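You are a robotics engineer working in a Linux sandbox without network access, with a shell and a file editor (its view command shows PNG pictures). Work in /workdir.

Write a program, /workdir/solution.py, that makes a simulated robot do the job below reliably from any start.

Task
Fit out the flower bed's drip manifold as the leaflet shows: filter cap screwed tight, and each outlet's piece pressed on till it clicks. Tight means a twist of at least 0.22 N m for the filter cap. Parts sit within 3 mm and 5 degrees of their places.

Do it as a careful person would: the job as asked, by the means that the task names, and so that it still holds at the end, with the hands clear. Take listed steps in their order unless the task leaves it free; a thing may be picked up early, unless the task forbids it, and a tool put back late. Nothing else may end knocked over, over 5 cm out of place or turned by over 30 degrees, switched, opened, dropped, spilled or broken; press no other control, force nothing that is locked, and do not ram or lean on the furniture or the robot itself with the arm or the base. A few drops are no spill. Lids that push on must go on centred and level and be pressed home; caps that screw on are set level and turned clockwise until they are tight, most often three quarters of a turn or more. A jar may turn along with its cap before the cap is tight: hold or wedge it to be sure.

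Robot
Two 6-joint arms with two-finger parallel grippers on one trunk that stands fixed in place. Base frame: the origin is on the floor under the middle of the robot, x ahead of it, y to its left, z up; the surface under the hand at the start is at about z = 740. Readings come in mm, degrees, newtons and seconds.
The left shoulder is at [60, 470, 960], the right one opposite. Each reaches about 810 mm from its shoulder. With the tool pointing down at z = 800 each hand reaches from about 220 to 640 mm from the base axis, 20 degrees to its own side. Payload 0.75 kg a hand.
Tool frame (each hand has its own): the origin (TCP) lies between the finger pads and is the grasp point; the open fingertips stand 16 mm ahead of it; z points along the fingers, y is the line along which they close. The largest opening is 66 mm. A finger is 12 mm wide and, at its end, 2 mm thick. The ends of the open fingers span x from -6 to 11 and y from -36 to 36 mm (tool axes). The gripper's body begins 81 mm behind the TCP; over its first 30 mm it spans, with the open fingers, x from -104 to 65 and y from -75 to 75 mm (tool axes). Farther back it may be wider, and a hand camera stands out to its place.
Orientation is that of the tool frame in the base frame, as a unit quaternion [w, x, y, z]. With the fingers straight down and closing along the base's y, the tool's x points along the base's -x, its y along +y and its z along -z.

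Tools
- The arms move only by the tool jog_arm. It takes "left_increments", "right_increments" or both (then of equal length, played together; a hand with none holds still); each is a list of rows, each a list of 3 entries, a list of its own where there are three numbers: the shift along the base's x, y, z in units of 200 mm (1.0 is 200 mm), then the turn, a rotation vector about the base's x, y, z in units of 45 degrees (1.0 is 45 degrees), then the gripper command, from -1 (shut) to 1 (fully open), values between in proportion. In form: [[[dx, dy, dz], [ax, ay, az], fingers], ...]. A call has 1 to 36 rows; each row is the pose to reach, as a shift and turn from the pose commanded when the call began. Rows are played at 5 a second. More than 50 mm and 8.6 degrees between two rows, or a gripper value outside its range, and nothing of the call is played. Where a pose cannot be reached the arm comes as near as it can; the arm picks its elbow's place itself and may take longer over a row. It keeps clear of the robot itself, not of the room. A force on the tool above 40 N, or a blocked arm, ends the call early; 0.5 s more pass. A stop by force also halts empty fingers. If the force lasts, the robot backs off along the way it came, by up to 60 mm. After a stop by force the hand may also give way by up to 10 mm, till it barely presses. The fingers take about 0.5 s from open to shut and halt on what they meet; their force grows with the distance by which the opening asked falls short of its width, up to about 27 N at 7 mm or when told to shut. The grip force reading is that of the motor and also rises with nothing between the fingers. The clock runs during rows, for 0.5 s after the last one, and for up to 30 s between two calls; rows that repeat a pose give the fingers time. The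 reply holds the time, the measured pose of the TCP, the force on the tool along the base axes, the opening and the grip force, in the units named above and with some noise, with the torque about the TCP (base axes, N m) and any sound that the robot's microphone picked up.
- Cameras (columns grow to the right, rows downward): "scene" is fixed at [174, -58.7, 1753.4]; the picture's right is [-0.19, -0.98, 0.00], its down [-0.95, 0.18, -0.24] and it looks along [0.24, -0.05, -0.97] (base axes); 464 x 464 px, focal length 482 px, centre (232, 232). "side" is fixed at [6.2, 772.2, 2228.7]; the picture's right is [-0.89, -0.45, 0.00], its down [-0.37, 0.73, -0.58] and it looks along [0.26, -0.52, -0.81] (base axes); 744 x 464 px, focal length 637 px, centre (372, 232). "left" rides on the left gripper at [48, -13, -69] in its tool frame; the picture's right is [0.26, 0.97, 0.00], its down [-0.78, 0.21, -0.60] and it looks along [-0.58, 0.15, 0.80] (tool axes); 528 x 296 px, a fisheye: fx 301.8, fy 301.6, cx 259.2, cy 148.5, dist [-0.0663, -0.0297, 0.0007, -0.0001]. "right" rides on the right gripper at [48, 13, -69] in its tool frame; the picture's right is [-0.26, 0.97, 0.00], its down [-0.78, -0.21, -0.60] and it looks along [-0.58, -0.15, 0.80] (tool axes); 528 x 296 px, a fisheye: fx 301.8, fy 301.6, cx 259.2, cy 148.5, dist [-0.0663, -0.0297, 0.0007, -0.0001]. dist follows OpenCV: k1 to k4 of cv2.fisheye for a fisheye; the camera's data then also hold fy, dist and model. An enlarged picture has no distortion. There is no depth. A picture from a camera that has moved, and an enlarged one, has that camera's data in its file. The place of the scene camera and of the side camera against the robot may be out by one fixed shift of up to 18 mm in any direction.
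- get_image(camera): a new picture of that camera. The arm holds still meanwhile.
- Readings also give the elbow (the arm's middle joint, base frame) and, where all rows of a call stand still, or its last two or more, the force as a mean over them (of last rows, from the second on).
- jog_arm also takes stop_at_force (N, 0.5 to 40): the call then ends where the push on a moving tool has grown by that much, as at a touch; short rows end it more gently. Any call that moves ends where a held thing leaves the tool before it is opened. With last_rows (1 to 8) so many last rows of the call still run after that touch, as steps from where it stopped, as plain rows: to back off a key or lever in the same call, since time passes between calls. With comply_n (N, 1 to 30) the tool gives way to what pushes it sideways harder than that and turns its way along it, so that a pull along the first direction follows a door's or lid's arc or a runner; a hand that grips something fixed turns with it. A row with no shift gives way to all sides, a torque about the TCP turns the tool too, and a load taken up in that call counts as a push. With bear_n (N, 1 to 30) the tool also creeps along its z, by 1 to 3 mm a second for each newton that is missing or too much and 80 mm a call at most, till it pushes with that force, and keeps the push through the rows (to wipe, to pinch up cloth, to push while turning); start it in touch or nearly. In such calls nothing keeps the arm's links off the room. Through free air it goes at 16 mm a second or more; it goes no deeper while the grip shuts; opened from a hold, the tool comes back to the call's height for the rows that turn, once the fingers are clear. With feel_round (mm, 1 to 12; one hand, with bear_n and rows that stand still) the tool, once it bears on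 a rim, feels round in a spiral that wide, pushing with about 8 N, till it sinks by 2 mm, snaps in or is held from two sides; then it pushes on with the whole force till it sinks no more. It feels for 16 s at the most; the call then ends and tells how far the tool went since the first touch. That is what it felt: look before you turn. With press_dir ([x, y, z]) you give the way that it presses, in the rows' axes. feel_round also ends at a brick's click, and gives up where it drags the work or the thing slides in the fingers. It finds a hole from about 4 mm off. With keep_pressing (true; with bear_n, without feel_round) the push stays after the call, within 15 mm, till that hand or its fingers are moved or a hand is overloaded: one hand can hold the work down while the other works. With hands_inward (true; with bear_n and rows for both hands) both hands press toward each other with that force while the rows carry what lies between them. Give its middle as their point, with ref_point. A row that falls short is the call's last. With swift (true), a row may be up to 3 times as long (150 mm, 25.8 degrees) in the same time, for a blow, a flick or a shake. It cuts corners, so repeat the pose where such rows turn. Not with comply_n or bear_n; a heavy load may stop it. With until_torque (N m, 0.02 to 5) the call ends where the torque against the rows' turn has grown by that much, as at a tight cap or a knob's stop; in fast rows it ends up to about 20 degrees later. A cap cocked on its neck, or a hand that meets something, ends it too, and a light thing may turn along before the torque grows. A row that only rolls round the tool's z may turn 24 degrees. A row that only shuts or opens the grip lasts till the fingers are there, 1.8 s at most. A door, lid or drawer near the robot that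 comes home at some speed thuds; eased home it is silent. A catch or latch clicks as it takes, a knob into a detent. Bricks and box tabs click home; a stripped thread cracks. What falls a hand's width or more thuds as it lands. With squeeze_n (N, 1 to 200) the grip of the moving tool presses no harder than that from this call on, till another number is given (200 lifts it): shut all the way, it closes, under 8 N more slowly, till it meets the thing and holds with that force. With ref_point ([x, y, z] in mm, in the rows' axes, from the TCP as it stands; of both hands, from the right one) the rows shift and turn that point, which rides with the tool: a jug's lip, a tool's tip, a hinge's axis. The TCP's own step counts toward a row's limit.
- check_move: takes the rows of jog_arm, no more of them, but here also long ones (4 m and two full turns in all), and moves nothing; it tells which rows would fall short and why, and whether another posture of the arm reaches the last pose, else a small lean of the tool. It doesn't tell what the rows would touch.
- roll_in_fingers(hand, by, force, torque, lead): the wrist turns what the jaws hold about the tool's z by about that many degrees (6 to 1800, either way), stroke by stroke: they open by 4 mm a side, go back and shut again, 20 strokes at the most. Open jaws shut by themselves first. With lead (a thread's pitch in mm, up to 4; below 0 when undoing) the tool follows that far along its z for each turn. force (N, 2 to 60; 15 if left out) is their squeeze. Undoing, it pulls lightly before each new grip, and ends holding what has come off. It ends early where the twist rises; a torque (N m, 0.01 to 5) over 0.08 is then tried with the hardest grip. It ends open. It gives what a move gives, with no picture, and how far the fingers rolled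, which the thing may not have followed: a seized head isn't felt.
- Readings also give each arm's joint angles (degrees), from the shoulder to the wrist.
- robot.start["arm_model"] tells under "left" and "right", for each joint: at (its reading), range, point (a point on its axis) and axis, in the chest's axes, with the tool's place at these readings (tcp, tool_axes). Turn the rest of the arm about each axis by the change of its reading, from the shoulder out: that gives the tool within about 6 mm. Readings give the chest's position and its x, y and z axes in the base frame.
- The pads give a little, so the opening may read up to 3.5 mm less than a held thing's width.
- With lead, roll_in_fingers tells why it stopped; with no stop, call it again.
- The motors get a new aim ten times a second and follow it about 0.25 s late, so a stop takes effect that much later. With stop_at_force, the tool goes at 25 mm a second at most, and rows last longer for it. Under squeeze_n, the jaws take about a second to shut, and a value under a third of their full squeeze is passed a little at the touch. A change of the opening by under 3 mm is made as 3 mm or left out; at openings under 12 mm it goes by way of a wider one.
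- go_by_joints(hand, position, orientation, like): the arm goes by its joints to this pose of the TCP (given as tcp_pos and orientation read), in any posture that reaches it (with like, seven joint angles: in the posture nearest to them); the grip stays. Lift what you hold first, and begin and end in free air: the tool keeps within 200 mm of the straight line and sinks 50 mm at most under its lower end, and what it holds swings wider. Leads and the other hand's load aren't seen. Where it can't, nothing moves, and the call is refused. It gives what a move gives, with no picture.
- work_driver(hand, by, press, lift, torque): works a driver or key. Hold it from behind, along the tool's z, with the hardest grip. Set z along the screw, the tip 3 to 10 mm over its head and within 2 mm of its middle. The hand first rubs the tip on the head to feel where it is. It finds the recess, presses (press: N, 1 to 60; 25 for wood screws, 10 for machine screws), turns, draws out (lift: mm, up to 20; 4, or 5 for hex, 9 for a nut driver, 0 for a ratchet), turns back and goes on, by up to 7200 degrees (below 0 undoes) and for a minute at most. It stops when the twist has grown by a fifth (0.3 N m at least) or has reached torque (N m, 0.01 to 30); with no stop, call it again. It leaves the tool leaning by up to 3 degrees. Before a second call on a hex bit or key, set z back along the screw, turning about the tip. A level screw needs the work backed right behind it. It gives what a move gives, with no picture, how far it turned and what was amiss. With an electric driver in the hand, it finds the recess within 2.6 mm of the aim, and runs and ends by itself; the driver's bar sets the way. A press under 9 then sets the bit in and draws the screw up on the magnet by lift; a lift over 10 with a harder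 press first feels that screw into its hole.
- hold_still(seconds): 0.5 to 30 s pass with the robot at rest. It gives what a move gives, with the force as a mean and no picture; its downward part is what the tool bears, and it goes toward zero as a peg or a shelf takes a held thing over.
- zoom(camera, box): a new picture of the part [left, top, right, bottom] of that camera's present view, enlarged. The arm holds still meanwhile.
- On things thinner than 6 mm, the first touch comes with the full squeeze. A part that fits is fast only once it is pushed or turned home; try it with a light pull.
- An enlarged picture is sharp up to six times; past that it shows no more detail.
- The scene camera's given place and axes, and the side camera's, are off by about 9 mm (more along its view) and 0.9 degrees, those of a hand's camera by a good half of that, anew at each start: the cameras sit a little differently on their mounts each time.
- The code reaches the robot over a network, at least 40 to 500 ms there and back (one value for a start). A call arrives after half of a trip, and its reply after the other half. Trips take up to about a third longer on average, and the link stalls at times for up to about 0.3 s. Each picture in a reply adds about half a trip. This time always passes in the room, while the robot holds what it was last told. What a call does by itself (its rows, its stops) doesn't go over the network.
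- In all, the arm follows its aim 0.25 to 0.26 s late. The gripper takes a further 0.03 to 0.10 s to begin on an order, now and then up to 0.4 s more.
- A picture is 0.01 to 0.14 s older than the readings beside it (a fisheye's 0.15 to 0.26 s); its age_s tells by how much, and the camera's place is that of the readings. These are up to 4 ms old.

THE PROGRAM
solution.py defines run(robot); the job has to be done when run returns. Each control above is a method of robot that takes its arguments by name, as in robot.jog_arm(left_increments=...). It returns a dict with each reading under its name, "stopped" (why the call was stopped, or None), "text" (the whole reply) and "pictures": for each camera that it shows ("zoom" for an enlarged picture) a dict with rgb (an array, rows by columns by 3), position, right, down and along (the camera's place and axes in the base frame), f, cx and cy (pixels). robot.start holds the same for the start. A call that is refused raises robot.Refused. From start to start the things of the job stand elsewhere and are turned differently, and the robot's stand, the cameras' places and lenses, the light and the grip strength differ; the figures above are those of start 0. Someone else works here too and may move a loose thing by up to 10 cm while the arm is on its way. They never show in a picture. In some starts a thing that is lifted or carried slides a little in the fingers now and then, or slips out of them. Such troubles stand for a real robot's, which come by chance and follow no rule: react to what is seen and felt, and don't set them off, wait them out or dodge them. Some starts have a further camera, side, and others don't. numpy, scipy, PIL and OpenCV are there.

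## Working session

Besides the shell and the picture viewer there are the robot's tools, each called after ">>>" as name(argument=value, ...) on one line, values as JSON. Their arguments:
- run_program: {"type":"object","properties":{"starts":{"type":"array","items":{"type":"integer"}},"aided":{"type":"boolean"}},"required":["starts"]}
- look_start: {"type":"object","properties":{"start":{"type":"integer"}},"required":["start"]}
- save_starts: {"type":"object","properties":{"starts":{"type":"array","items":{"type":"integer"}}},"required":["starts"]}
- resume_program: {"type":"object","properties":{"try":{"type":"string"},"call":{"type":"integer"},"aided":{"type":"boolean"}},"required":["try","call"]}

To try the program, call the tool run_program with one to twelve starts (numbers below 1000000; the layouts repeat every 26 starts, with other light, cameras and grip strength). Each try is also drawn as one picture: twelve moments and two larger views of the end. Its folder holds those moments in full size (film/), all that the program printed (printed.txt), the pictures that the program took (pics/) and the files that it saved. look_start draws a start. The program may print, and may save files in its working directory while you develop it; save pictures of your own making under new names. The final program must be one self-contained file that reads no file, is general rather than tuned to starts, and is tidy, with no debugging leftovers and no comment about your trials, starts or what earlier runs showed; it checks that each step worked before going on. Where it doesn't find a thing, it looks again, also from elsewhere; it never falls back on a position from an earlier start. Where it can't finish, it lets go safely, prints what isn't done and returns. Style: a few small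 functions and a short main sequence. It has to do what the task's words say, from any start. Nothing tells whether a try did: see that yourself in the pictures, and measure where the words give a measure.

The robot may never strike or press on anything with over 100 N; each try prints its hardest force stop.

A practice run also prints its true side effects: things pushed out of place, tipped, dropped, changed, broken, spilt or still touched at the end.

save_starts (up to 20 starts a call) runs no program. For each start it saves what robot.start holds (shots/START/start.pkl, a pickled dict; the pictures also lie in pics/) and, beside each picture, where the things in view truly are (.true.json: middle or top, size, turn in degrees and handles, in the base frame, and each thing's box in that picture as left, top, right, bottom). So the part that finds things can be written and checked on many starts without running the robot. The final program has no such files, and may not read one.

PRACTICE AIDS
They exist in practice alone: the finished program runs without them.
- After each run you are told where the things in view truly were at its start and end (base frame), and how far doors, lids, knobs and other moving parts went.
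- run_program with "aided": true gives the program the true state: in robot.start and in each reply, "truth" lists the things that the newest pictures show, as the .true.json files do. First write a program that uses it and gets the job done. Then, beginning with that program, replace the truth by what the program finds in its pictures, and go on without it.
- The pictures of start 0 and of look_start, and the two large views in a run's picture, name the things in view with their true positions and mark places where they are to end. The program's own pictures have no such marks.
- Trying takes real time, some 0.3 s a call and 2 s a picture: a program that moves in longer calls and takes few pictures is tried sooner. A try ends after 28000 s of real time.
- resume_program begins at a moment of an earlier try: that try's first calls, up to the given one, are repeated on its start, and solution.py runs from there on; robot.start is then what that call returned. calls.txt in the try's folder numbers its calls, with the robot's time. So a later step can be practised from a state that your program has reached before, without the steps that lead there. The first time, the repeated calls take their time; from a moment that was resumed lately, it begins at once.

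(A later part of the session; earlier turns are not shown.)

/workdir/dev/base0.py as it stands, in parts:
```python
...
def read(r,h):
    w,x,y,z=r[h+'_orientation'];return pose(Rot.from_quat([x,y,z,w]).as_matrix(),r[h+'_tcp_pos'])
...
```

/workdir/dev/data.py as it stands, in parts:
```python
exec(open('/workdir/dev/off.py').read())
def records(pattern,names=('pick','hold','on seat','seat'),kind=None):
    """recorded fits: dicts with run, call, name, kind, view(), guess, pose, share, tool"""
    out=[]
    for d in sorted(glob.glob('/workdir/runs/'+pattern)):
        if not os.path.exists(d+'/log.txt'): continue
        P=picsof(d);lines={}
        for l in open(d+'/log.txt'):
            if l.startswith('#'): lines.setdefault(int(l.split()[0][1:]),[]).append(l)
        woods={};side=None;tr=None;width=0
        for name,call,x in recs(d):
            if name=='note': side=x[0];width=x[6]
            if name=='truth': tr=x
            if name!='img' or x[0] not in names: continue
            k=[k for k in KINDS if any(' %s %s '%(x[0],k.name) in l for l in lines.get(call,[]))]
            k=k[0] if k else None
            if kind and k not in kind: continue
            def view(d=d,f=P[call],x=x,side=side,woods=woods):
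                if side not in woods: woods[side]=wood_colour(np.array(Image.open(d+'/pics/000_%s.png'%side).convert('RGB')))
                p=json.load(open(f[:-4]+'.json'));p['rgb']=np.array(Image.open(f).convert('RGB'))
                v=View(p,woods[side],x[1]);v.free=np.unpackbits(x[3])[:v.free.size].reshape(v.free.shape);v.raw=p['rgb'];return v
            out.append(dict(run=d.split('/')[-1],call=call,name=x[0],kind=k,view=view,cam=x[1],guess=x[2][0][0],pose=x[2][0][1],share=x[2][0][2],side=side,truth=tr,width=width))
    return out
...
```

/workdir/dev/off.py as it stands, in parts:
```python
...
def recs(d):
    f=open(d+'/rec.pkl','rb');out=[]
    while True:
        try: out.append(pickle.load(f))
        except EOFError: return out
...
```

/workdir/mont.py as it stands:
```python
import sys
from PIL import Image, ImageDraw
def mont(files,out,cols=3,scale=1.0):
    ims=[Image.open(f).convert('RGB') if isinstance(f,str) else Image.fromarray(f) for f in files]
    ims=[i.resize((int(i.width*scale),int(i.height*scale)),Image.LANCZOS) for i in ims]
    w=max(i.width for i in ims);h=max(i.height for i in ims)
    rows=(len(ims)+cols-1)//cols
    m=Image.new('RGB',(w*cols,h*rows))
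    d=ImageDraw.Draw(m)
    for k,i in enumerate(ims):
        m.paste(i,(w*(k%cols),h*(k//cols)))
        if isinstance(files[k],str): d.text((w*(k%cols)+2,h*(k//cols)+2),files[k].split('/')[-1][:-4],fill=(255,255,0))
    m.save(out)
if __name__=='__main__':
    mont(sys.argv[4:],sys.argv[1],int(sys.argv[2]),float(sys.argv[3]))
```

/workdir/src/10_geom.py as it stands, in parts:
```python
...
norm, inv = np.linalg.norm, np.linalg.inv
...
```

>>> run_program(starts=[19,25,4,15], aided=true)

```text
start 19: the program ran to its end; ended at 1075 s after 496 calls; force stops 0; side effects: none; picture: runs/021_start19/film.png
truly, at the start (base frame, mm): drip manifold middle [487.0, -14.0, 781.0], turned -1.0 degrees; filter screen middle [305.0, 107.0, 771.0], turned 111.0 degrees; sealing ring middle [628.0, 394.0, 744.0], turned -64.0 degrees; filter cap middle [594.0, 288.0, 762.0], turned 104.0 degrees; dripper middle [563.0, -162.0, 751.0], turned 28.0 degrees; sprayer middle [434.0, -265.0, 750.0], turned 178.0 degrees; dripper middle [431.0, -341.0, 751.0], turned -97.0 degrees; bubbler middle [495.0, -144.0, 752.0], turned 66.0 degrees; dripper middle [527.0, -253.0, 751.0], turned -90.0 degrees; stopper middle [629.0, -120.0, 749.0], turned 69.0 degrees
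truly, at the end (base frame, mm): drip manifold middle [487.0, -14.0, 781.0], turned -1.0 degrees; filter screen middle [379.0, -11.0, 811.0], turned -5.0 degrees; sealing ring middle [379.0, -10.0, 804.0], turned -60.0 degrees; filter cap middle [379.0, -12.0, 830.0], turned -1.0 degrees; dripper middle [581.0, -15.0, 815.0], turned -108.0 degrees; sprayer middle [473.0, -13.0, 824.0], turned -94.0 degrees; dripper middle [509.0, -14.0, 815.0], turned -87.0 degrees; bubbler middle [545.0, -15.0, 817.0], turned -92.0 degrees; dripper middle [437.0, -13.0, 815.0], turned -79.0 degrees; stopper middle [617.0, -16.0, 809.0], turned 73.0 degrees
solution.py:1492: RuntimeWarning: invalid value encountered in arccos
  DBG("stroke", arm.side, sweep, np.degrees(np.arccos(-tool[2, 2])), height)
The filter cap stopped at a twist of 0.92 N m.
Done: the filter cap is tight and all six pieces have clicked home.

start 25: the program ran to its end; ended at 1654 s after 735 calls; force stops 0; side effects: none; picture: runs/021_start25/film.png
truly, at the start (base frame, mm): drip manifold middle [542.0, -54.0, 781.0], turned -89.0 degrees; filter screen middle [423.0, 38.0, 771.0], turned 73.0 degrees; sealing ring middle [494.0, 190.0, 744.0], turned 67.0 degrees; filter cap middle [641.0, -37.0, 762.0], turned -87.0 degrees; dripper middle [672.0, -233.0, 751.0], turned 144.0 degrees; sprayer middle [499.0, -323.0, 750.0], turned -173.0 degrees; dripper middle [408.0, -68.0, 751.0], turned 81.0 degrees; bubbler middle [342.0, -460.0, 752.0], turned 118.0 degrees; dripper middle [379.0, -346.0, 751.0], turned 23.0 degrees; stopper middle [559.0, -266.0, 749.0], turned -144.0 degrees
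truly, at the end (base frame, mm): drip manifold middle [541.0, -55.0, 781.0], turned -89.0 degrees; filter screen middle [539.0, 54.0, 811.0], turned 146.0 degrees; sealing ring middle [540.0, 54.0, 804.0], turned 148.0 degrees; filter cap middle [539.0, 53.0, 830.0], turned -95.0 degrees; dripper middle [540.0, -5.0, 815.0], turned 171.0 degrees; sprayer middle [541.0, -41.0, 824.0], turned 172.0 degrees; dripper middle [542.0, -77.0, 815.0], turned -179.0 degrees; bubbler middle [542.0, -113.0, 817.0], turned -92.0 degrees; dripper middle [543.0, -149.0, 815.0], turned -90.0 degrees; stopper middle [544.0, -185.0, 809.0], turned -171.0 degrees
Setback: the sealing ring is not seen in the fingers
Setback: the sealing ring is not seen in the fingers
Setback: the sealing ring is not seen in the fingers
Setback: the sealing ring is not seen in the fingers
Setback: the sealing ring is not seen in the fingers
Setback: the sealing ring is not seen in the fingers
The filter cap stopped at a twist of 0.85 N m.
Done: the filter cap is tight and all six pieces have clicked home.

start 4: the program ran to its end; ended at 1076 s after 509 calls; force stops 0; side effects: none; picture: runs/021_start4/film.png
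truly, at the start (base frame, mm): drip manifold middle [523.0, 21.0, 781.0], turned -85.0 degrees; filter screen middle [371.0, 85.0, 771.0], turned 63.0 degrees; sealing ring middle [372.0, 394.0, 744.0], turned 119.0 degrees; filter cap middle [587.0, 351.0, 762.0], turned -43.0 degrees; dripper middle [405.0, -312.0, 751.0], turned 133.0 degrees; sprayer middle [373.0, -150.0, 750.0], turned 61.0 degrees; dripper middle [419.0, -69.0, 751.0], turned 4.0 degrees; bubbler middle [596.0, -313.0, 752.0], turned 12.0 degrees; dripper middle [682.0, -217.0, 751.0], turned 169.0 degrees; stopper middle [645.0, -56.0, 749.0], turned -150.0 degrees
truly, at the end (base frame, mm): drip manifold middle [519.0, 20.0, 781.0], turned -86.0 degrees; filter screen middle [512.0, 128.0, 811.0], turned -55.0 degrees; sealing ring middle [512.0, 127.0, 804.0], turned -113.0 degrees; filter cap middle [512.0, 127.0, 830.0], turned -10.0 degrees; dripper middle [526.0, -74.0, 815.0], turned -99.0 degrees; sprayer middle [518.0, 33.0, 824.0], turned -177.0 degrees; dripper middle [521.0, -2.0, 815.0], turned -162.0 degrees; bubbler middle [523.0, -38.0, 817.0], turned -81.0 degrees; dripper middle [516.0, 69.0, 815.0], turned -149.0 degrees; stopper middle [528.0, -110.0, 809.0], turned -159.0 degrees
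The filter cap stopped at a twist of 0.83 N m.
Done: the filter cap is tight and all six pieces have clicked home.

start 15: the program ran to its end; ended at 1074 s after 497 calls; force stops 0; side effects: none; picture: runs/021_start15/film.png
truly, at the start (base frame, mm): drip manifold middle [466.0, -37.0, 781.0], turned 0.0 degrees; filter screen middle [623.0, 175.0, 771.0], turned -120.0 degrees; sealing ring middle [619.0, 371.0, 744.0], turned 131.0 degrees; filter cap middle [606.0, 102.0, 762.0], turned 101.0 degrees; dripper middle [465.0, -239.0, 751.0], turned 96.0 degrees; sprayer middle [623.0, -245.0, 750.0], turned -143.0 degrees; dripper middle [421.0, -400.0, 751.0], turned 66.0 degrees; bubbler middle [644.0, -325.0, 752.0], turned -27.0 degrees; dripper middle [584.0, -380.0, 751.0], turned -20.0 degrees; stopper middle [480.0, -433.0, 749.0], turned 159.0 degrees
truly, at the end (base frame, mm): drip manifold middle [503.0, 13.0, 781.0], turned 1.0 degrees; filter screen middle [396.0, 12.0, 811.0], turned -170.0 degrees; sealing ring middle [395.0, 12.0, 804.0], turned 151.0 degrees; filter cap middle [395.0, 12.0, 830.0], turned 140.0 degrees; dripper middle [453.0, 13.0, 815.0], turned -81.0 degrees; sprayer middle [489.0, 13.0, 824.0], turned -95.0 degrees; dripper middle [525.0, 14.0, 815.0], turned -89.0 degrees; bubbler middle [561.0, 14.0, 817.0], turned -95.0 degrees; dripper middle [597.0, 14.0, 815.0], turned -104.0 degrees; stopper middle [633.0, 15.0, 809.0], turned -157.0 degrees
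solution.py:1492: RuntimeWarning: invalid value encountered in arccos
  DBG("stroke", arm.side, sweep, np.degrees(np.arccos(-tool[2, 2])), height)
The filter cap stopped at a twist of 0.62 N m.
Done: the filter cap is tight and all six pieces have clicked home.
```

```bash
cd /workdir; grep -v " mv " runs/021_start15/log.txt | head -60 | grep -v recognise| cut -c1-250; cat > dev/moves.py <<'E'
exec(open('/workdir/dev/off.py').read())
d='/workdir/runs/'+sys.argv[1];last=None;thr=float(sys.argv[3]) if len(sys.argv)>3 else 1.5
a,b=(int(sys.argv[4]),int(sys.argv[5])) if len(sys.argv)>4 else (0,1e9)
for n,c,x in recs(d):
    if n=='truth' and a<=c<=b:
        for t in x:
            if sys.argv[2] in t['name'] and 'leaflet' not in t['name'] and (last is None or norm(np.subtract(t['centre'],last))>thr):
                last=t['centre'];print('#%d'%c,*map(int,last),'t%d y%d'%(t['tilt'],t['yaw']),end=' | ')
print()
E
python3 dev/moves.py 021_start15 manifold;python3 dev/moves.py 021_start4 manifold; for s in 19 25 4 15; do grep " turn \|stroke" runs/021_start$s/log.txt | cut -c1-250 | tail -n 5; done
```

```text
#1 1s regain left False
#4 10s regain right False
#7 17s furniture scene 0.66 [459.21 -30.03 726.67] 0.50 0.65 [ 717.21 -114.19  730.69] 0.39
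#10 28s mount left 0.89 [ 52.49 -13.38 -73.21]
#11 28s sighting left 0.38 306.59 [51.5  27.92 90.74  0.18 36.64 -0.13]
#13 34s mount left 0.99 [ 52.49 -13.33 -73.06]
#14 34s sighting left 0.44 464.47 [ 75.51  48.66  52.69 -25.71  78.86  93.08]
#17 45s sighting left 0.23 168.85 [ 39.52  48.57  52.94  25.54  78.77 -93.13]
#19 52s sighting left 0.51 574.35 [ 78.88  14.61  98.49 -25.36  55.16  68.85]
#21 57s sighting left 0.59 363.33 [ 57.79   1.8  116.04  -0.34  37.07   0.43]
#23 62s sighting left 0.73 428.88 [55.91 41.15 55.64  0.87 83.18 -0.43]
#25 68s sighting left 0.66 657.99 [ 34.6   13.97  99.32  27.32  54.28 -70.31]
#27 71s sighting left 0.64 634.53 [ 27.28  31.45  71.72  24.05  62.39 -61.36]
#29 77s sighting left 0.74 867.54 [ 62.05  32.01  70.32 -20.28  63.73  58.62]
#31 83s sighting left 0.66 523.61 [ 42.71  26.99  91.82  27.81  46.27 -65.27]
#34 100s mount right 0.80 [ 43.21  10.4  -60.68]
#35 100s sighting right 0.73 692.04 [47.59 29.17 88.74  0.05 37.53 -0.09]
#37 106s mount right 0.94 [ 43.33  10.14 -60.53]
#38 106s sighting right 0.63 665.25 [ 71.24  48.77  51.25 -25.44  78.05  94.64]
#41 117s sighting right 0.75 576.14 [ 35.69  48.51  52.42  25.2   77.04 -91.17]
#43 125s sighting right 0.66 729.93 [ 74.67  15.39  97.6  -24.76  54.14  70.03]
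#45 130s sighting right 0.63 655.71 [ 53.73   2.13 115.73  -0.43  36.14   2.4 ]
#47 135s sighting right 0.65 546.64 [ 32.05  14.99  98.31  25.36  53.44 -66.61]
#48 143s calibrated [499.3   10.82 740.  ] 0.17 [([ 1.1 ,  0.21, -0.11, -2.08,  0.09,  1.47]), ([-0.02,  0.14,  0.01, -0.32,  1.45, -1.7 ])] [([-0.79,  0.05,  0.34]), ([-1.19, -0.13, -0.96])] [0.88 0.34 0.6  0.99 0.71 0.62]
#49 143s camera scene 0.66
#50 143s camera side 0.76
#61 143s PLAN filter screen left 0.43 False
#63 162s pick filter screen 0.69 [ 0.4  0.4 -0.8  0.   0.   0. ]
#72 178s hold filter screen 0.86 137.47 [ 2.  -0.1 -1.8 -0.4 -1.9  0.3] width 20.50 32.50
#75 185s seat 0.58 253.75 [-0.9  0.4  0.  -0.   0.1 -0.1]
#76 185s hold filter screen 0.88 139.54 [ 0.1 -0.1 -0.2 -0.   0.1 -0. ] width 20.50 33.60
#79 192s lower filter screen [ 0.59  0.07 -1.41] w 20.50
#84 203s lower filter screen [1.79 0.17 0.98] w 20.50
#85 203s hold filter screen 0.87 68.11 [-0.1  0.   0.2 -0.1  0.   0.1] width 20.50 33.60
#85 203s lowered [ 1.05 -0.76  2.17] 0.41
#88 209s poise left 0.86 0.00
#90 216s seat 0.67 196.70 [-0.9  0.5 -0.5 -0.1 -0.1 -0. ]
#91 216s on seat filter screen 0.88 118.26 [ 0.1 -0.  -0.2  0.   0.4  0. ]
#91 216s PLAN sealing ring left 0.67 False
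#93 225s pick sealing ring 0.83 [ 0.2  1.  -0.6  0.   0.   0. ]
#101 242s hold sealing ring 0.81 197.69 [ 0.5 -0.  -0.3  0.3 -1.3  2.2] width 40.90 1.40
#104 251s seat 0.79 256.90 [ 0.   0.2 -0.1 -0.   0.1 -0.1]
#105 251s hold sealing ring 0.84 198.41 [ 0.  -0.   0.   0.4 -0.   2.5] width 40.90 0.80
#107 257s lower sealing ring [ 0.11  0.18 -1.88] w 46.00
#110 262s lower sealing ring [-0.03  0.33 -1.98] w 46.00
#111 262s hold sealing ring 0.53 125.00 [ 0.9 -0.4 -2.4 -0.2  3.1 -0.2] width 46.00 32.90
#111 262s lowered [-2.06  0.48 23.12] 3.23
#114 268s poise left 0.32 0.00
#116 274s seat 0.80 167.65 [-0.5  0.4 -0.6 -0.   0.3 -0. ]
#117 274s on seat sealing ring 0.81 157.77 [-1.   0.2 -0.5 -0.2 -1.5  0. ]
#1 466 -37 781 t0 y0 | #9 503 14 781 t0 y1 | 
#1 523 21 781 t0 y-85 | #65 521 20 781 t0 y-86 | #175 519 20 781 t0 y-86 | 
#150 374s turn 57 58 [-3.7  0.9  0.5] 45.30 2 3 -1
#159 403s turn 57 58 [-2.1  0.1  0.4] 44.80 4 3 -1 4 8
#167 430s turn 57 58 [-3.3 -0.3  0.5] 44.90 6 3 -1 4 8 2 0
#216 494s turn 57 58 [-2.6  0.3 -0.7] 45.00 49 3 -1 4 8 2 0 1 5 11 11 7 8 6 10 3 14 15 16 8 9 8 7 5 11 -2 2 10 11 8 4 8 4 13 8 12 8 9 4 7 8 11 8 7 10 7 2 2 8 9
#272 564s turn 49 58 [-2.2 -0.7  0.3] 44.60 98 3 8 10 13 14 7 11 11 6 9 9 9 9 9 14 6 3 14 6 1 4 11 6 9 6 6 9 8 8 12 5 9 14 13 5 10 10 11 9 8 6 14 9 11 2 7 18 53 92
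#418 994s turn 21 22 [ 0.2 -0.9  0. ] 45.20 33 20 23 22 18 19 15 17 10 1 5 6 2 9 8 10 10 20 15 16 21 21
#444 1028s turn 21 22 [ 0.4 -0.3  2.3] 44.60 54 21 19 19 17 16 11 8 6 7 7 5 7 5 11 13 12 12 9 16 14 16
#470 1063s turn 21 22 [ 0.7 -1.   1.7] 45.50 75 22 20 13 16 15 -12 11 8 9 5 0 7 1 14 4 13 17 15 15 19 18
#496 1097s turn 21 22 [ 0.4 -0.8  0.3] 45.90 96 23 17 18 16 12 15 12 8 5 5 8 3 -1 8 11 11 12 11 14 16 20
#507 1114s turn 6 22 [ 2.3 -1.1  2.2] 44.60 102 15 36 41 39 62 85
#169 395s turn 57 58 [ 0.8 -0.3  2. ] 45.20 2 3 9
#178 423s turn 57 58 [ 0.2 -0.8 -1.4] 45.60 4 3 9 10 12
#187 451s turn 57 58 [ 0.6 -0.4 -0.2] 44.50 6 3 9 10 12 9 9
#222 500s turn 57 58 [ 0.5 -0.4  0. ] 46.00 35 3 9 10 12 9 9 7 9 5 3 4 3 6 4 5 12 13 5 8 6 5 10 3 9 8 9 6 6 6 6 3 5 8 8 5
#278 565s turn 49 58 [ 0.6 -0.1  1.6] 44.50 84 6 8 8 8 8 8 6 6 10 8 9 9 5 9 9 9 8 5 1 5 10 7 8 5 3 7 10 6 3 6 6 6 8 6 6 6 8 7 3 4 6 7 8 11 8 9 34 64 83
#151 356s turn 57 58 [ 1.5 -0.5  1.8] 44.50 2 9 9
#161 387s turn 57 58 [ 1.  -0.4  0.6] 45.60 4 9 9 10 7
#170 416s turn 57 58 [ 0.7 -0.1 -0.8] 45.00 6 9 9 10 7 4 9
#206 465s turn 57 58 [0.8 0.3 1.9] 44.60 36 9 9 10 7 4 9 11 2 4 9 3 5 9 8 10 6 10 8 3 3 4 3 8 5 8 9 8 8 6 7 6 12 10 7 9 9
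#264 532s turn 51 58 [3.8 0.8 0.6] 44.50 87 9 5 6 8 7 12 8 9 11 9 6 2 3 7 13 3 10 7 8 5 9 3 8 7 3 3 13 8 4 10 12 7 5 4 7 6 6 0 8 3 7 5 2 8 8 28 26 30 36 50 62
```

```bash
cd /workdir && grep "sealing ring" runs/021_start25/log.txt | cut -c1-150; python3 dev/moves.py 021_start25 ring 3 0 260
```

```text
#49 127s recognise [498.6 188.1 754. ] [(0.85, 'sealing ring', ([0., 0., 1.]))]
#82 201s PLAN sealing ring left 0.57 False
#84 209s pick sealing ring 0.81 [ 0.8 -0.8  1.9  0.   0.   0. ]
#92 227s hold sealing ring 0.47 125.87 [ 4.2 -0.5  7.9 -0.3  7.7 -1.7] width 40.70 0.10
#96 235s hold sealing ring 0.01 3.49 [ 0.8  0.   0.3 -0.7  1.   0.3] width 40.70 0.10
#96 235s SETBACK the sealing ring is not seen in the fingers
#111 262s recognise [498.57 183.57 754.  ] [(0.84, 'sealing ring', ([0., 0., 1.]))]
#115 262s PLAN sealing ring left 0.57 False
#117 282s pick sealing ring 0.81 [ 0.5 -0.9  2.2  0.   0.   0. ]
#123 296s hold sealing ring 0.44 116.51 [ 5.4 -0.1 12.   2.   5.3 -0.5] width 40.70 0.10
#127 304s hold sealing ring 0.00 0.86 [-0.3  0.1 -0.1 -0.1 -0.2  0.1] width 40.70 0.10
#127 304s SETBACK the sealing ring is not seen in the fingers
#142 335s recognise [497.74 184.55 754.  ] [(0.85, 'sealing ring', ([0., 0., 1.]))]
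#146 335s PLAN sealing ring left 0.57 False
#148 355s pick sealing ring 0.81 [ 1.  -0.7  1.8  0.   0.   0. ]
#156 373s hold sealing ring 0.62 162.65 [ 8.7 -1.6  7.1 -3.2  8.3 -3.6] width 40.70 0.00
#161 386s hold sealing ring 0.00 0.00 [ 0.  0. -0. -0. -0. -0.] width 40.70 0.10
#161 386s SETBACK the sealing ring is not seen in the fingers
#175 415s recognise [498.08 182.52 754.  ] [(0.87, 'sealing ring', ([0., 0., 1.]))]
#179 415s PLAN sealing ring left 0.57 False
#181 435s pick sealing ring 0.81 [ 0.9 -0.7  1.9  0.   0.   0. ]
#188 451s hold sealing ring 0.43 114.62 [10.2 -0.5  7.5  0.5  8.3 -1.3] width 40.70 0.00
#193 464s hold sealing ring 0.00 0.00 [-0.  0. -0. -0. -0.  0.] width 40.70 0.00
#193 464s SETBACK the sealing ring is not seen in the fingers
#207 493s recognise [499.18 185.87 754.  ] [(0.85, 'sealing ring', ([0., 0., 1.]))]
#211 493s PLAN sealing ring left 0.57 False
#213 514s pick sealing ring 0.81 [ 0.7 -0.6  1.7  0.   0.   0. ]
#221 532s hold sealing ring 0.62 161.39 [ 7.8 -1.5  4.9 -2.9  8.  -3.2] width 40.70 0.00
#226 544s hold sealing ring 0.00 0.00 [ 0.  0.  0.  0.  0. -0.] width 40.70 0.00
#226 544s SETBACK the sealing ring is not seen in the fingers
#240 574s recognise [499.14 185.81 754.  ] [(0.85, 'sealing ring', ([0., 0., 1.]))]
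#244 574s PLAN sealing ring left 0.57 False
#246 594s pick sealing ring 0.82 [ 0.7 -0.8  1.8  0.   0.   0. ]
#253 610s hold sealing ring 0.43 112.04 [ 8.4 -0.8  8.1  0.9  7.9 -1.8] width 40.70 0.00
#258 622s hold sealing ring 0.00 0.00 [-0.  0.  0.  0.  0.  0.] width 40.70 0.10
#258 622s SETBACK the sealing ring is not seen in the fingers
#272 652s recognise [501.03 187.11 754.  ] [(0.87, 'sealing ring', ([0., 0., 1.]))]
#276 652s PLAN sealing ring left 0.57 False
#278 672s pick sealing ring 0.81 [ 0.9 -0.7  2.2  0.   0.   0. ]
#285 687s hold sealing ring 0.70 160.73 [-2.1 -0.4 -0.9 -0.8  0.8  0.1] width 40.90 0.60
#289 698s hold sealing ring 0.71 163.96 [ 0.  -0.1  0.   0.2 -0.1  0.5] width 40.90 0.90
#291 705s lower sealing ring [-0.08  0.03  0.08] w 45.50
#292 707s lower sealing ring [0.1  0.6  0.83] w 45.50
#293 707s hold sealing ring 0.46 108.67 [ 0.5 -0.3 -1.7 -0.5  0.9  0.2] width 45.50 18.40
#299 716s on seat sealing ring 0.73 132.68 [-0.4  0.8 -0.  -0.7  0.3  0. ]
#1 494 190 744 t0 y67 | #90 495 186 744 t0 y57 | #252 496 190 744 t0 y59 | 
```

```bash
cd /workdir && wc -l src/*.py && ls runs | tail -20
```

```text
   68 src/10_geom.py
   89 src/20_shapes.py
   61 src/30_things.py
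  157 src/40_view.py
   45 src/50_kin.py
   55 src/55_clear.py
  237 src/60_arm.py
  333 src/70_bench.py
  136 src/80_plan.py
  182 src/85_handle.py
  186 src/90_job.py
 1549 total
011_start20
012_start1
012_start20
013_start1
014_start1
015_start1
015_start20
016_start10
016_start2
017_start2
017_start6
018_start2
018_start6
019_start16
019_start6
020_start16
021_start15
021_start19
021_start25
021_start4
```

```bash
cd /workdir && cat src/85_handle.py src/90_job.py
```

```text
# ---------------------------------------------------------------- handling a part
def fit_twice(view, shape, guess, narrow, wide, pivot):
    """Fits near the guess and, where that is not borne out well, farther off too."""
    result = fit(view, shape, guess, narrow, pivot)
    if result.share < 0.65:
        other = fit(view, shape, fit(view, shape, guess, wide, pivot).pose, narrow, pivot)
        result = other if other.share > result.share + 0.08 else result
    return result


def holds_load(arm):
    return arm.load is not None and arm.width > 10


def see_hold(bench, arm):
    """Finds how the part sits in the fingers, where it may have slid."""
    if not holds_load(arm):
        raise Setback("the part is not in the fingers")
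    kind, hold = arm.load.kind, arm.load.pose
    view = arm.look(arm.held.middle, max(kind.length / 2, kind.radius) + 20)
    squash = np.diag([1, (arm.width + 0.4) / kind.width if kind.shut else 1, 1, 1])
    shape = kind.shape.at(inv(hold) @ squash @ hold).among(MANIFOLD.at(inv(arm.held.pose) @ bench.manifold))
    seen = fit_twice(view, shape, arm.held.pose, (1.2, 0.5, 1.2, 2, 4, 2), (4, 0.5, 4, 3, 14, 3), arm.pose() @ shift(PAD))
    DBG_IMG("hold", seen)
    DBG("hold", kind.name, seen.share, seen.count, DIFF(arm.held.pose, seen.pose, arm.pose() @ shift(PAD)), "width", arm.width, arm.reply[arm.side + "_gripper_force"])
    if seen.share < 0.35:
        raise Setback("the %s is not seen in the fingers" % kind.name)
    arm.load.pose = inv(arm.pose()) @ seen.pose


def pick(bench, part, plan):
    """Looks at the part from close by, grips it and lifts it."""
    arm, kind = plan.arm, part.kind
    arm.opening = min(plan.opening, OPEN)
    bench.send(arm, raised(plan.pose, LOOK_HEIGHT))
    seen = fit_twice(arm.look(part.middle, 50), kind.shape, part.pose, (3, 3, 1, 0, 0, 5 * (not part.stands)),
                     (6, 6, 2, 0, 0, 12 * (not part.stands)), shift(part.middle))
    DBG_IMG("pick", seen)
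    DBG("pick", kind.name, seen.share, DIFF(part.pose, seen.pose, shift(part.middle)))
    if seen.share < 0.45:
        raise Setback("the %s is not where it was" % kind.name)
    goal, part.pose = off_floor(seen.pose @ inv(part.pose) @ plan.pose, bench.floor(part.middle) - 2), seen.pose
    if kind is SCREEN and part.pose[:3, 2] @ goal[:3, 2] > 0:
        part.pose = part.reversed
    arm.settle(raised(goal, 22), 1.5)
    arm.touch(goal, 5)
    if norm(apply(arm.pose() - goal, PAD)) < 9:
        arm.settle(goal, 1.0)
    if norm(apply(arm.pose() - goal, PAD)) > 5:
        raise Setback("the fingers do not get round the " + kind.name)
    arm.grip(kind.shut)
    arm.load = Part(kind, inv(arm.pose()) @ part.pose)
    arm.load.pose = shift(-Y * arm.load.middle[1]) @ arm.load.pose
    bench.loose.remove(part)
    arm.glide(raised(goal, 20), 6)
    see_hold(bench, arm)


def let_go(arm):
    """Opens the fingers just clear of the part and lifts them straight up."""
    kind = arm.load.kind
    arm.grip(max(arm.width + 8, 2 * kind.radius + 5))
    arm.load = None
    arm.touch(raised(arm.pose(), kind.length - kind.waist + 25), 5)


def lay_down(bench, arm, goal):
    bench.send(arm, raised(goal, 25))
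    see_hold(bench, arm)
    goal = raised(goal, TABLE - apply(goal, arm.load.hull)[:, 2].min() - 0.5)
    arm.touch(off_floor(goal, TABLE))
    bench.loose.append(arm.held)
    let_go(arm)


def put_aside(bench, arm):
    """Lays whatever the arm holds on the nearest good spot of the table."""
    kind, obstacles, plans = arm.load.kind, bench.obstacles(), []
    for tilt in (0, 90)[:1 + (kind is not RING)]:
        poses = free_poses(kind, tilt, obstacles) @ inv(arm.load.facing(frame(), always=True))
        scores = merit(arm, poses, arm.width + 8, obstacles) * (1 - norm(poses[:, :3, 3] - arm.held.middle, axis=1) / 900)
        plans.append(Plan(scores.max() * (1 if (tilt == 0) == (0 in kind.slants) else 0.3), arm, poses[scores.argmax()]))
    if best(plans).merit <= 0:
        raise Setback("there is no place to lay the %s down" % kind.name)
    bench.send(arm, raised(best(plans).pose, 25))
    arm.touch(off_floor(best(plans).pose, TABLE))
    let_go(arm)


def line_up(bench, arm, seat):
    """Brings the held part just over its seat. Returns the tool pose that would have it seated."""
    kind = seat.kind
    for _ in range(3):
        plan = seat_choice(arm, arm.load, bench.manifold @ seat.pose, bench.obstacles())
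        if plan.merit < -0.2:
            break
        bench.send(arm, raised(plan.pose, kind.entry + 18))
        arm.glide(raised(plan.pose, kind.entry + 8), 4)
        spot = bench.see_seat(arm, seat)[:3, 3]
        see_hold(bench, arm)
        upright = turn(swing(arm.held.pose[:3, 2], Z)) @ arm.held.pose[:3, :3]
        goal = frame(upright, spot) @ inv(arm.load.pose)
        if norm(apply(goal - plan.pose, [PAD, -80 * Z]), axis=1).max() < 6:
            return goal
    raise Setback("the %s cannot be brought over its seat as it is held" % kind.name)


def sink(bench, arm, goal):
    """Lowers the held part to a pose; where it catches on a rim, it is eased to each side in turn."""
    aside = np.zeros(3)
    for angle in (0, 0, 70, -70, 140, -140, 0, 0):
        arm.touch(shift(aside) @ goal)
        off = apply(arm.pose() - goal, arm.load.pose[:3, 3])
        DBG("lower", arm.load.kind.name, off, "w", arm.width)
        if off[2] < 2 or bench.clicked:
            return True
        aside = 1.4 * (about(Z, angle) @ unit(off * (-1, -1, 0)) - Z)
    return off[2] < 3.5


def lower(bench, arm, goal):
    """Lowers the held part by stages. Returns whether it went down and stands true on its seat."""
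    kind, spot = arm.load.kind, (goal @ arm.load.pose)[:3, 3]
    for start, end in zip((kind.entry + 3, *kind.stages), kind.stages):
        arm.settle(raised(goal, start), 0.6, arm.load.pose[:3, 3])
        if not sink(bench, arm, raised(goal, end)):
            return False
    if bench.clicked:
        return True
    see_hold(bench, arm)
    off = arm.held.pose[:3, 3] - spot
    DBG("lowered", off, norm(swing(arm.held.pose[:3, 2], Z)))
    return norm(off[:2]) < 3.5 and off[2] < kind.stages[-1] + 4 and norm(swing(arm.held.pose[:3, 2], Z)) < 10


def set_on(bench, arm, seat):
    """Sets the held part on its seat; after misses it tries farther and nearer, where the camera is least sure."""
    for farther in (0, 0, 0, 2, -2):
        goal = line_up(bench, arm, seat)
        sight = unit((goal @ (arm.load.pose - arm.mount.pose))[:3, 3] * (1, 1, 0))
        bench.listen()
        if lower(bench, arm, shift(farther * sight) @ goal):
            bench.fitted.append(seat)
            let_go(arm)
            return
        arm.touch(raised(goal, seat.kind.entry + 18))
    raise Setback("the %s does not go onto its seat" % seat.kind.name)


def bring(bench, seat):
    """Takes a loose part to its seat, by way of the table where it has to be gripped anew."""
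    part = bench.find(seat.kind)
    for _ in range(4):
        plan = choose_plan(bench, part, seat)
        DBG("PLAN", seat.kind.name, plan.arm.side, plan.merit, plan.stopover is not None)
        pick(bench, part, plan)
        if plan.stopover is None:
            return set_on(bench, plan.arm, seat)
        lay_down(bench, plan.arm, plan.stopover)
        part = bench.loose[-1]
    raise Setback("no grip on the %s serves to fit it" % seat.kind.name)


def move_hemmed_in(bench, seats):
    """Moves out, while that is still easy, the parts that the fitted ones will be in the way of."""
    for part in list(bench.loose):
        turns = [i for i, seat in enumerate(seats) if seat.kind is part.kind]
        if not turns or norm(apply(inv(bench.manifold), part.middle) * (0.6, 1, 0)) > 210:
            continue
        now = bench.obstacles(but=part)
        then = sum((seat.obstacles(bench.manifold) for seat in seats[:turns[-1]]), now)
        later = best(any_grasps(bench.arms, part, then)).merit
        grasps = any_grasps(bench.arms, part, now) if later < 0.15 else []
        if best(grasps).merit > 1.4 * later:
            holds = fitting_holds(bench.arms, part.kind, bench.manifold @ seats[turns[-1]].pose, then)
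            plan = stopover_plan(part, grasps, holds, then)
            DBG("EARLY", part.kind.name, later, plan.merit)
            if plan.merit > 0:
                pick(bench, part, plan)
                lay_down(bench, plan.arm, plan.stopover)


# ---------------------------------------------------------------- making a part fast
LEAD = 3 / 360      # mm that the cap sinks for each degree
TIGHT = 0.3         # N m beyond what the free cap reads: a margin over the 0.22 that is asked for


def see_on_seat(bench, arm, seat):
    """Where the part that was set on truly is, and where its seat is. One that is missed twice counts as loose."""
    kind, place = seat.kind, bench.see_seat(arm, seat)
    view = arm.look(apply(place, Z * (kind.length + kind.stages[-1]) / 2), kind.radius + 32)
    shape = kind.shape.among(bench.shape(but=seat).at(inv(seat.pose)))
    seen = max((fit(view, shape, raised(place, height), (0.8, 0.8, 2, 1.5, 1.5, 0))
                for height in np.arange(0, kind.stages[-1] + 3, 5)), key=lambda f: f.share)
    DBG_IMG("on seat", seen)
    DBG("on seat", kind.name, seen.share, seen.count, DIFF(place, seen.pose, place))
    seat.missed = seat.missed + 1 if seen.share < 0.35 else 0
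    if seat.missed > 1:
        bench.fitted.remove(seat)
    if seat.missed:
        raise Setback("the %s is not seen on its seat" % kind.name)
    return seen.pose, place


def poise(bench, seat):
    """Brings the fingertips over the face to be pressed. Returns the arm and its pose on the seated part."""
    kind, plans = seat.kind, []
    face = apply(bench.manifold @ seat.pose, kind.face * Z)
    for arm, slant in product(bench.arms, UPRIGHT):
        poses = all_round(frame(turn((180 - slant) * Y), face), 5) @ shift((-9 if slant else -4.5, 0, -16))
        scores = merit(arm, poses, kind.span, bench.obstacles(but=seat), (-30, 40))
        plans.append(Plan(scores.max() * (1 - slant / 120) * (0.5 if arm.parked else 1), arm, poses[scores.argmax()]))
    plan = best(plans)
    if plan.merit <= 0:
        raise Setback("no arm can press on the " + kind.name)
    DBG("poise", plan.arm.side, plan.merit, np.degrees(np.arccos(-plan.pose[2, 2])))
    plan.arm.opening = 48
    bench.send(plan.arm, raised(plan.pose, kind.stages[-1] + 24))
    return plan.arm, inv(bench.manifold @ seat.pose) @ plan.pose


def press_home(bench, seat):
    """Presses on the piece with the fingertips, ever harder, until it clicks."""
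    if bench.clicked:
        return
    kind, (arm, tool) = seat.kind, poise(bench, seat)
    seen, place = see_on_seat(bench, arm, seat)
    goal = shift(apply(seen - place, kind.face * Z)) @ place @ tool
    arm.opening = kind.span
    arm.settle(raised(goal, kind.length - kind.face + 3), 0.8)
    arm.touch(raised(goal, -1), 2)
    joints = arm.joints
    for forces in ((1, 8), (8, 13), (13, 19), (19, 25), (25, 31)):
        if bench.clicked or arm.press(joints, *forces) or arm.pose()[2, 3] < goal[2, 3] - 7:
            break
        DBG("press", forces[1], (arm.pose() - goal)[:3, 3], arm.reply.get(arm.side + "_mean force"))
    arm.touch(raised(goal, 25), 5)
    if not bench.clicked:
        raise Setback("the %s has not clicked" % kind.name)


def bed_down(bench, seat):
    """Sees that the screen or the ring has gone right down, and nudges it down if not."""
    for _ in range(4):
        arm, tool = poise(bench, seat)
        seen, place = see_on_seat(bench, arm, seat)
        if seen[2, 3] - place[2, 3] < 2.5 and norm(swing(seen[:3, 2], Z)) < 5:
            return
        arm.opening = seat.kind.span
        arm.settle(raised(place @ tool, seen[2, 3] - place[2, 3] + 5))
        arm.touch(raised(place @ tool, 1), 2)
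        arm.touch(raised(place @ tool, seat.kind.stages[-1] + 24), 5)
    raise Setback("the %s does not go down" % seat.kind.name)


def screwing_stroke(bench, seat):
    """The arm that can turn the cap best, its pose on the cap, and how far clockwise it can go from there."""
    place, strokes = bench.manifold @ seat.pose, []
    for arm, slant in product(bench.arms, UPRIGHT):
        poses = all_round(frame(turn((180 - slant) * Y), 30 * Z), 6)[::-1] @ shift(-PAD * (slant > 0, 1, 1))
        scores = merit(arm, place @ poses, 58, bench.obstacles(but=seat))
        for count in (5, 9, 15, 23, 31, 39):
            worst = ndimage.minimum_filter1d(scores, count, mode="wrap")
            liking = count ** 0.5 * (1 - slant / 100) * (0.7 if arm.parked else 1)
            strokes.append((worst.max() * liking, arm, poses[worst.argmax() - count // 2], 6 * (count - 1)))
    score, *stroke = max(strokes, key=lambda s: s[0])
    if score <= 0:
        raise Setback("no arm can turn the filter cap")
    return stroke


def is_tight(twists):
    """Whether the twist has lately been well over that of the free cap, twice."""
    free = np.median([0.15] + [twist for twist in twists if twist < 0.4])
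    return sum(twist > max(free, 0) + TIGHT for twist in twists[-4:]) > 1


def turn_cap(arm, poses, free, twists):
    """One stroke: grips the cap, turns it, lets go and turns back. Past the first `free` poses it goes
    one at a time and notes the twist, until the cap is tight. Returns the pose at which it ended."""
    arm.settle(poses[0], 1)
    arm.grip(0)
    at = 0
    while at < len(poses) - 1 and not is_tight(twists):
        if abs(arm.width + 1.7 - CAP.width) > 4:
            raise Setback("the fingers have no good hold on the filter cap")
        if at == 1 and free > 1:
            arm.twist(poses[1:free + 1], until_torque=0.5)
            at, free = max(norm(poses[:, :3, 1] - arm.pose()[:3, 1], axis=1).argmin(), 1), 0
        else:
            arm.twist(poses[at:at + 2])
            at += 1
        twists.append(arm.reply[arm.side + "_moment"][2])
    DBG("turn", at, len(poses), (arm.pose() - poses[at])[:3, 3].round(1), arm.width, len(twists), " ".join("%d" % (100 * t) for t in twists[-min(at, 60):]))
    arm.grip(58)
    arm.follow(arm.angles(poses[:at + 1:2][::-1]))
    return at


def screw_tight(bench, seat):
    """Turns the cap clockwise, stroke by stroke, until it is felt to be tight and seen to be down on the ring."""
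    arm, tool, sweep = screwing_stroke(bench, seat)
    angles = np.arange(0, sweep + 1, 4)
    stroke = np.array([frame(turn(-angle * Z), -angle * LEAD * Z) @ tool for angle in angles])
    arm.opening = 58
    bench.send(arm, raised(bench.manifold @ seat.pose @ tool, 42))
    seen, place = see_on_seat(bench, arm, seat)
    height, twists = seen[2, 3] - place[2, 3], []
    DBG("stroke", arm.side, sweep, np.degrees(np.arccos(-tool[2, 2])), height)
    while height > -6 and not is_tight(twists):
        free = np.count_nonzero(height - angles[1:] * LEAD > 1.5)
        height -= LEAD * angles[turn_cap(arm, raised(place, max(height, 0)) @ stroke, free, twists)]
    arm.touch(raised(place @ tool, 42), 6)
    seen, place = see_on_seat(bench, arm, seat)
    if not is_tight(twists) or seen[2, 3] - place[2, 3] > 4:
        raise Setback("the filter cap is not tight yet")
    print("The filter cap stopped at a twist of %.2f N m." % max(twists[-4:]))


# ---------------------------------------------------------------- the job
def free_hands(bench):
    """Lays down what the hands hold, and parks them."""
    for arm in bench.arms:
        if not arm.parked:
            if not holds_load(arm):
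                arm.load = None
                arm.grip(arm.width + 9)
            if arm.pose()[2, 3] < TABLE + 150:
                arm.touch(raised(arm.pose(), 40), 6)
            if arm.load:
                put_aside(bench, arm)
    bench.park()


def persist(bench, action, *arguments):
    """Does a step; after a setback it frees the hands, looks again and tries anew. Returns whether it worked."""
    for attempt in range(8):
        try:
            if attempt:
                free_hands(bench)
                bench.take_stock()
            action(bench, *arguments)
            return True
        except (Setback, bench.robot.Refused) as setback:
            print("Setback:", setback)
            DBG("SETBACK", setback)
    return False


def fit_part(bench, seat):
    if seat not in bench.fitted:
        bring(bench, seat)
    {SCREEN: bed_down, RING: bed_down, CAP: screw_tight}.get(seat.kind, press_home)(bench, seat)
    seat.fast = True


def run(robot):
    steps = [(SCREEN, FILTER_X), (RING, FILTER_X), (CAP, FILTER_X), *zip(OUTLET_PIECES, OUTLET_X)]
    bench, seats = Bench(robot), [Part(kind, shift((x, 0, kind.seat))) for kind, x in steps]
    if persist(bench, Bench.take_stock):
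        persist(bench, move_hemmed_in, seats)
        if all(persist(bench, fit_part, seat) for seat in seats) and persist(bench, Bench.park):
            print("Done: the filter cap is tight and all six pieces have clicked home.")
            return
    persist(bench, free_hands)
    print("Not done:", ", ".join(seat.kind.name for seat in seats if not seat.fast) or "parking the hands")
```

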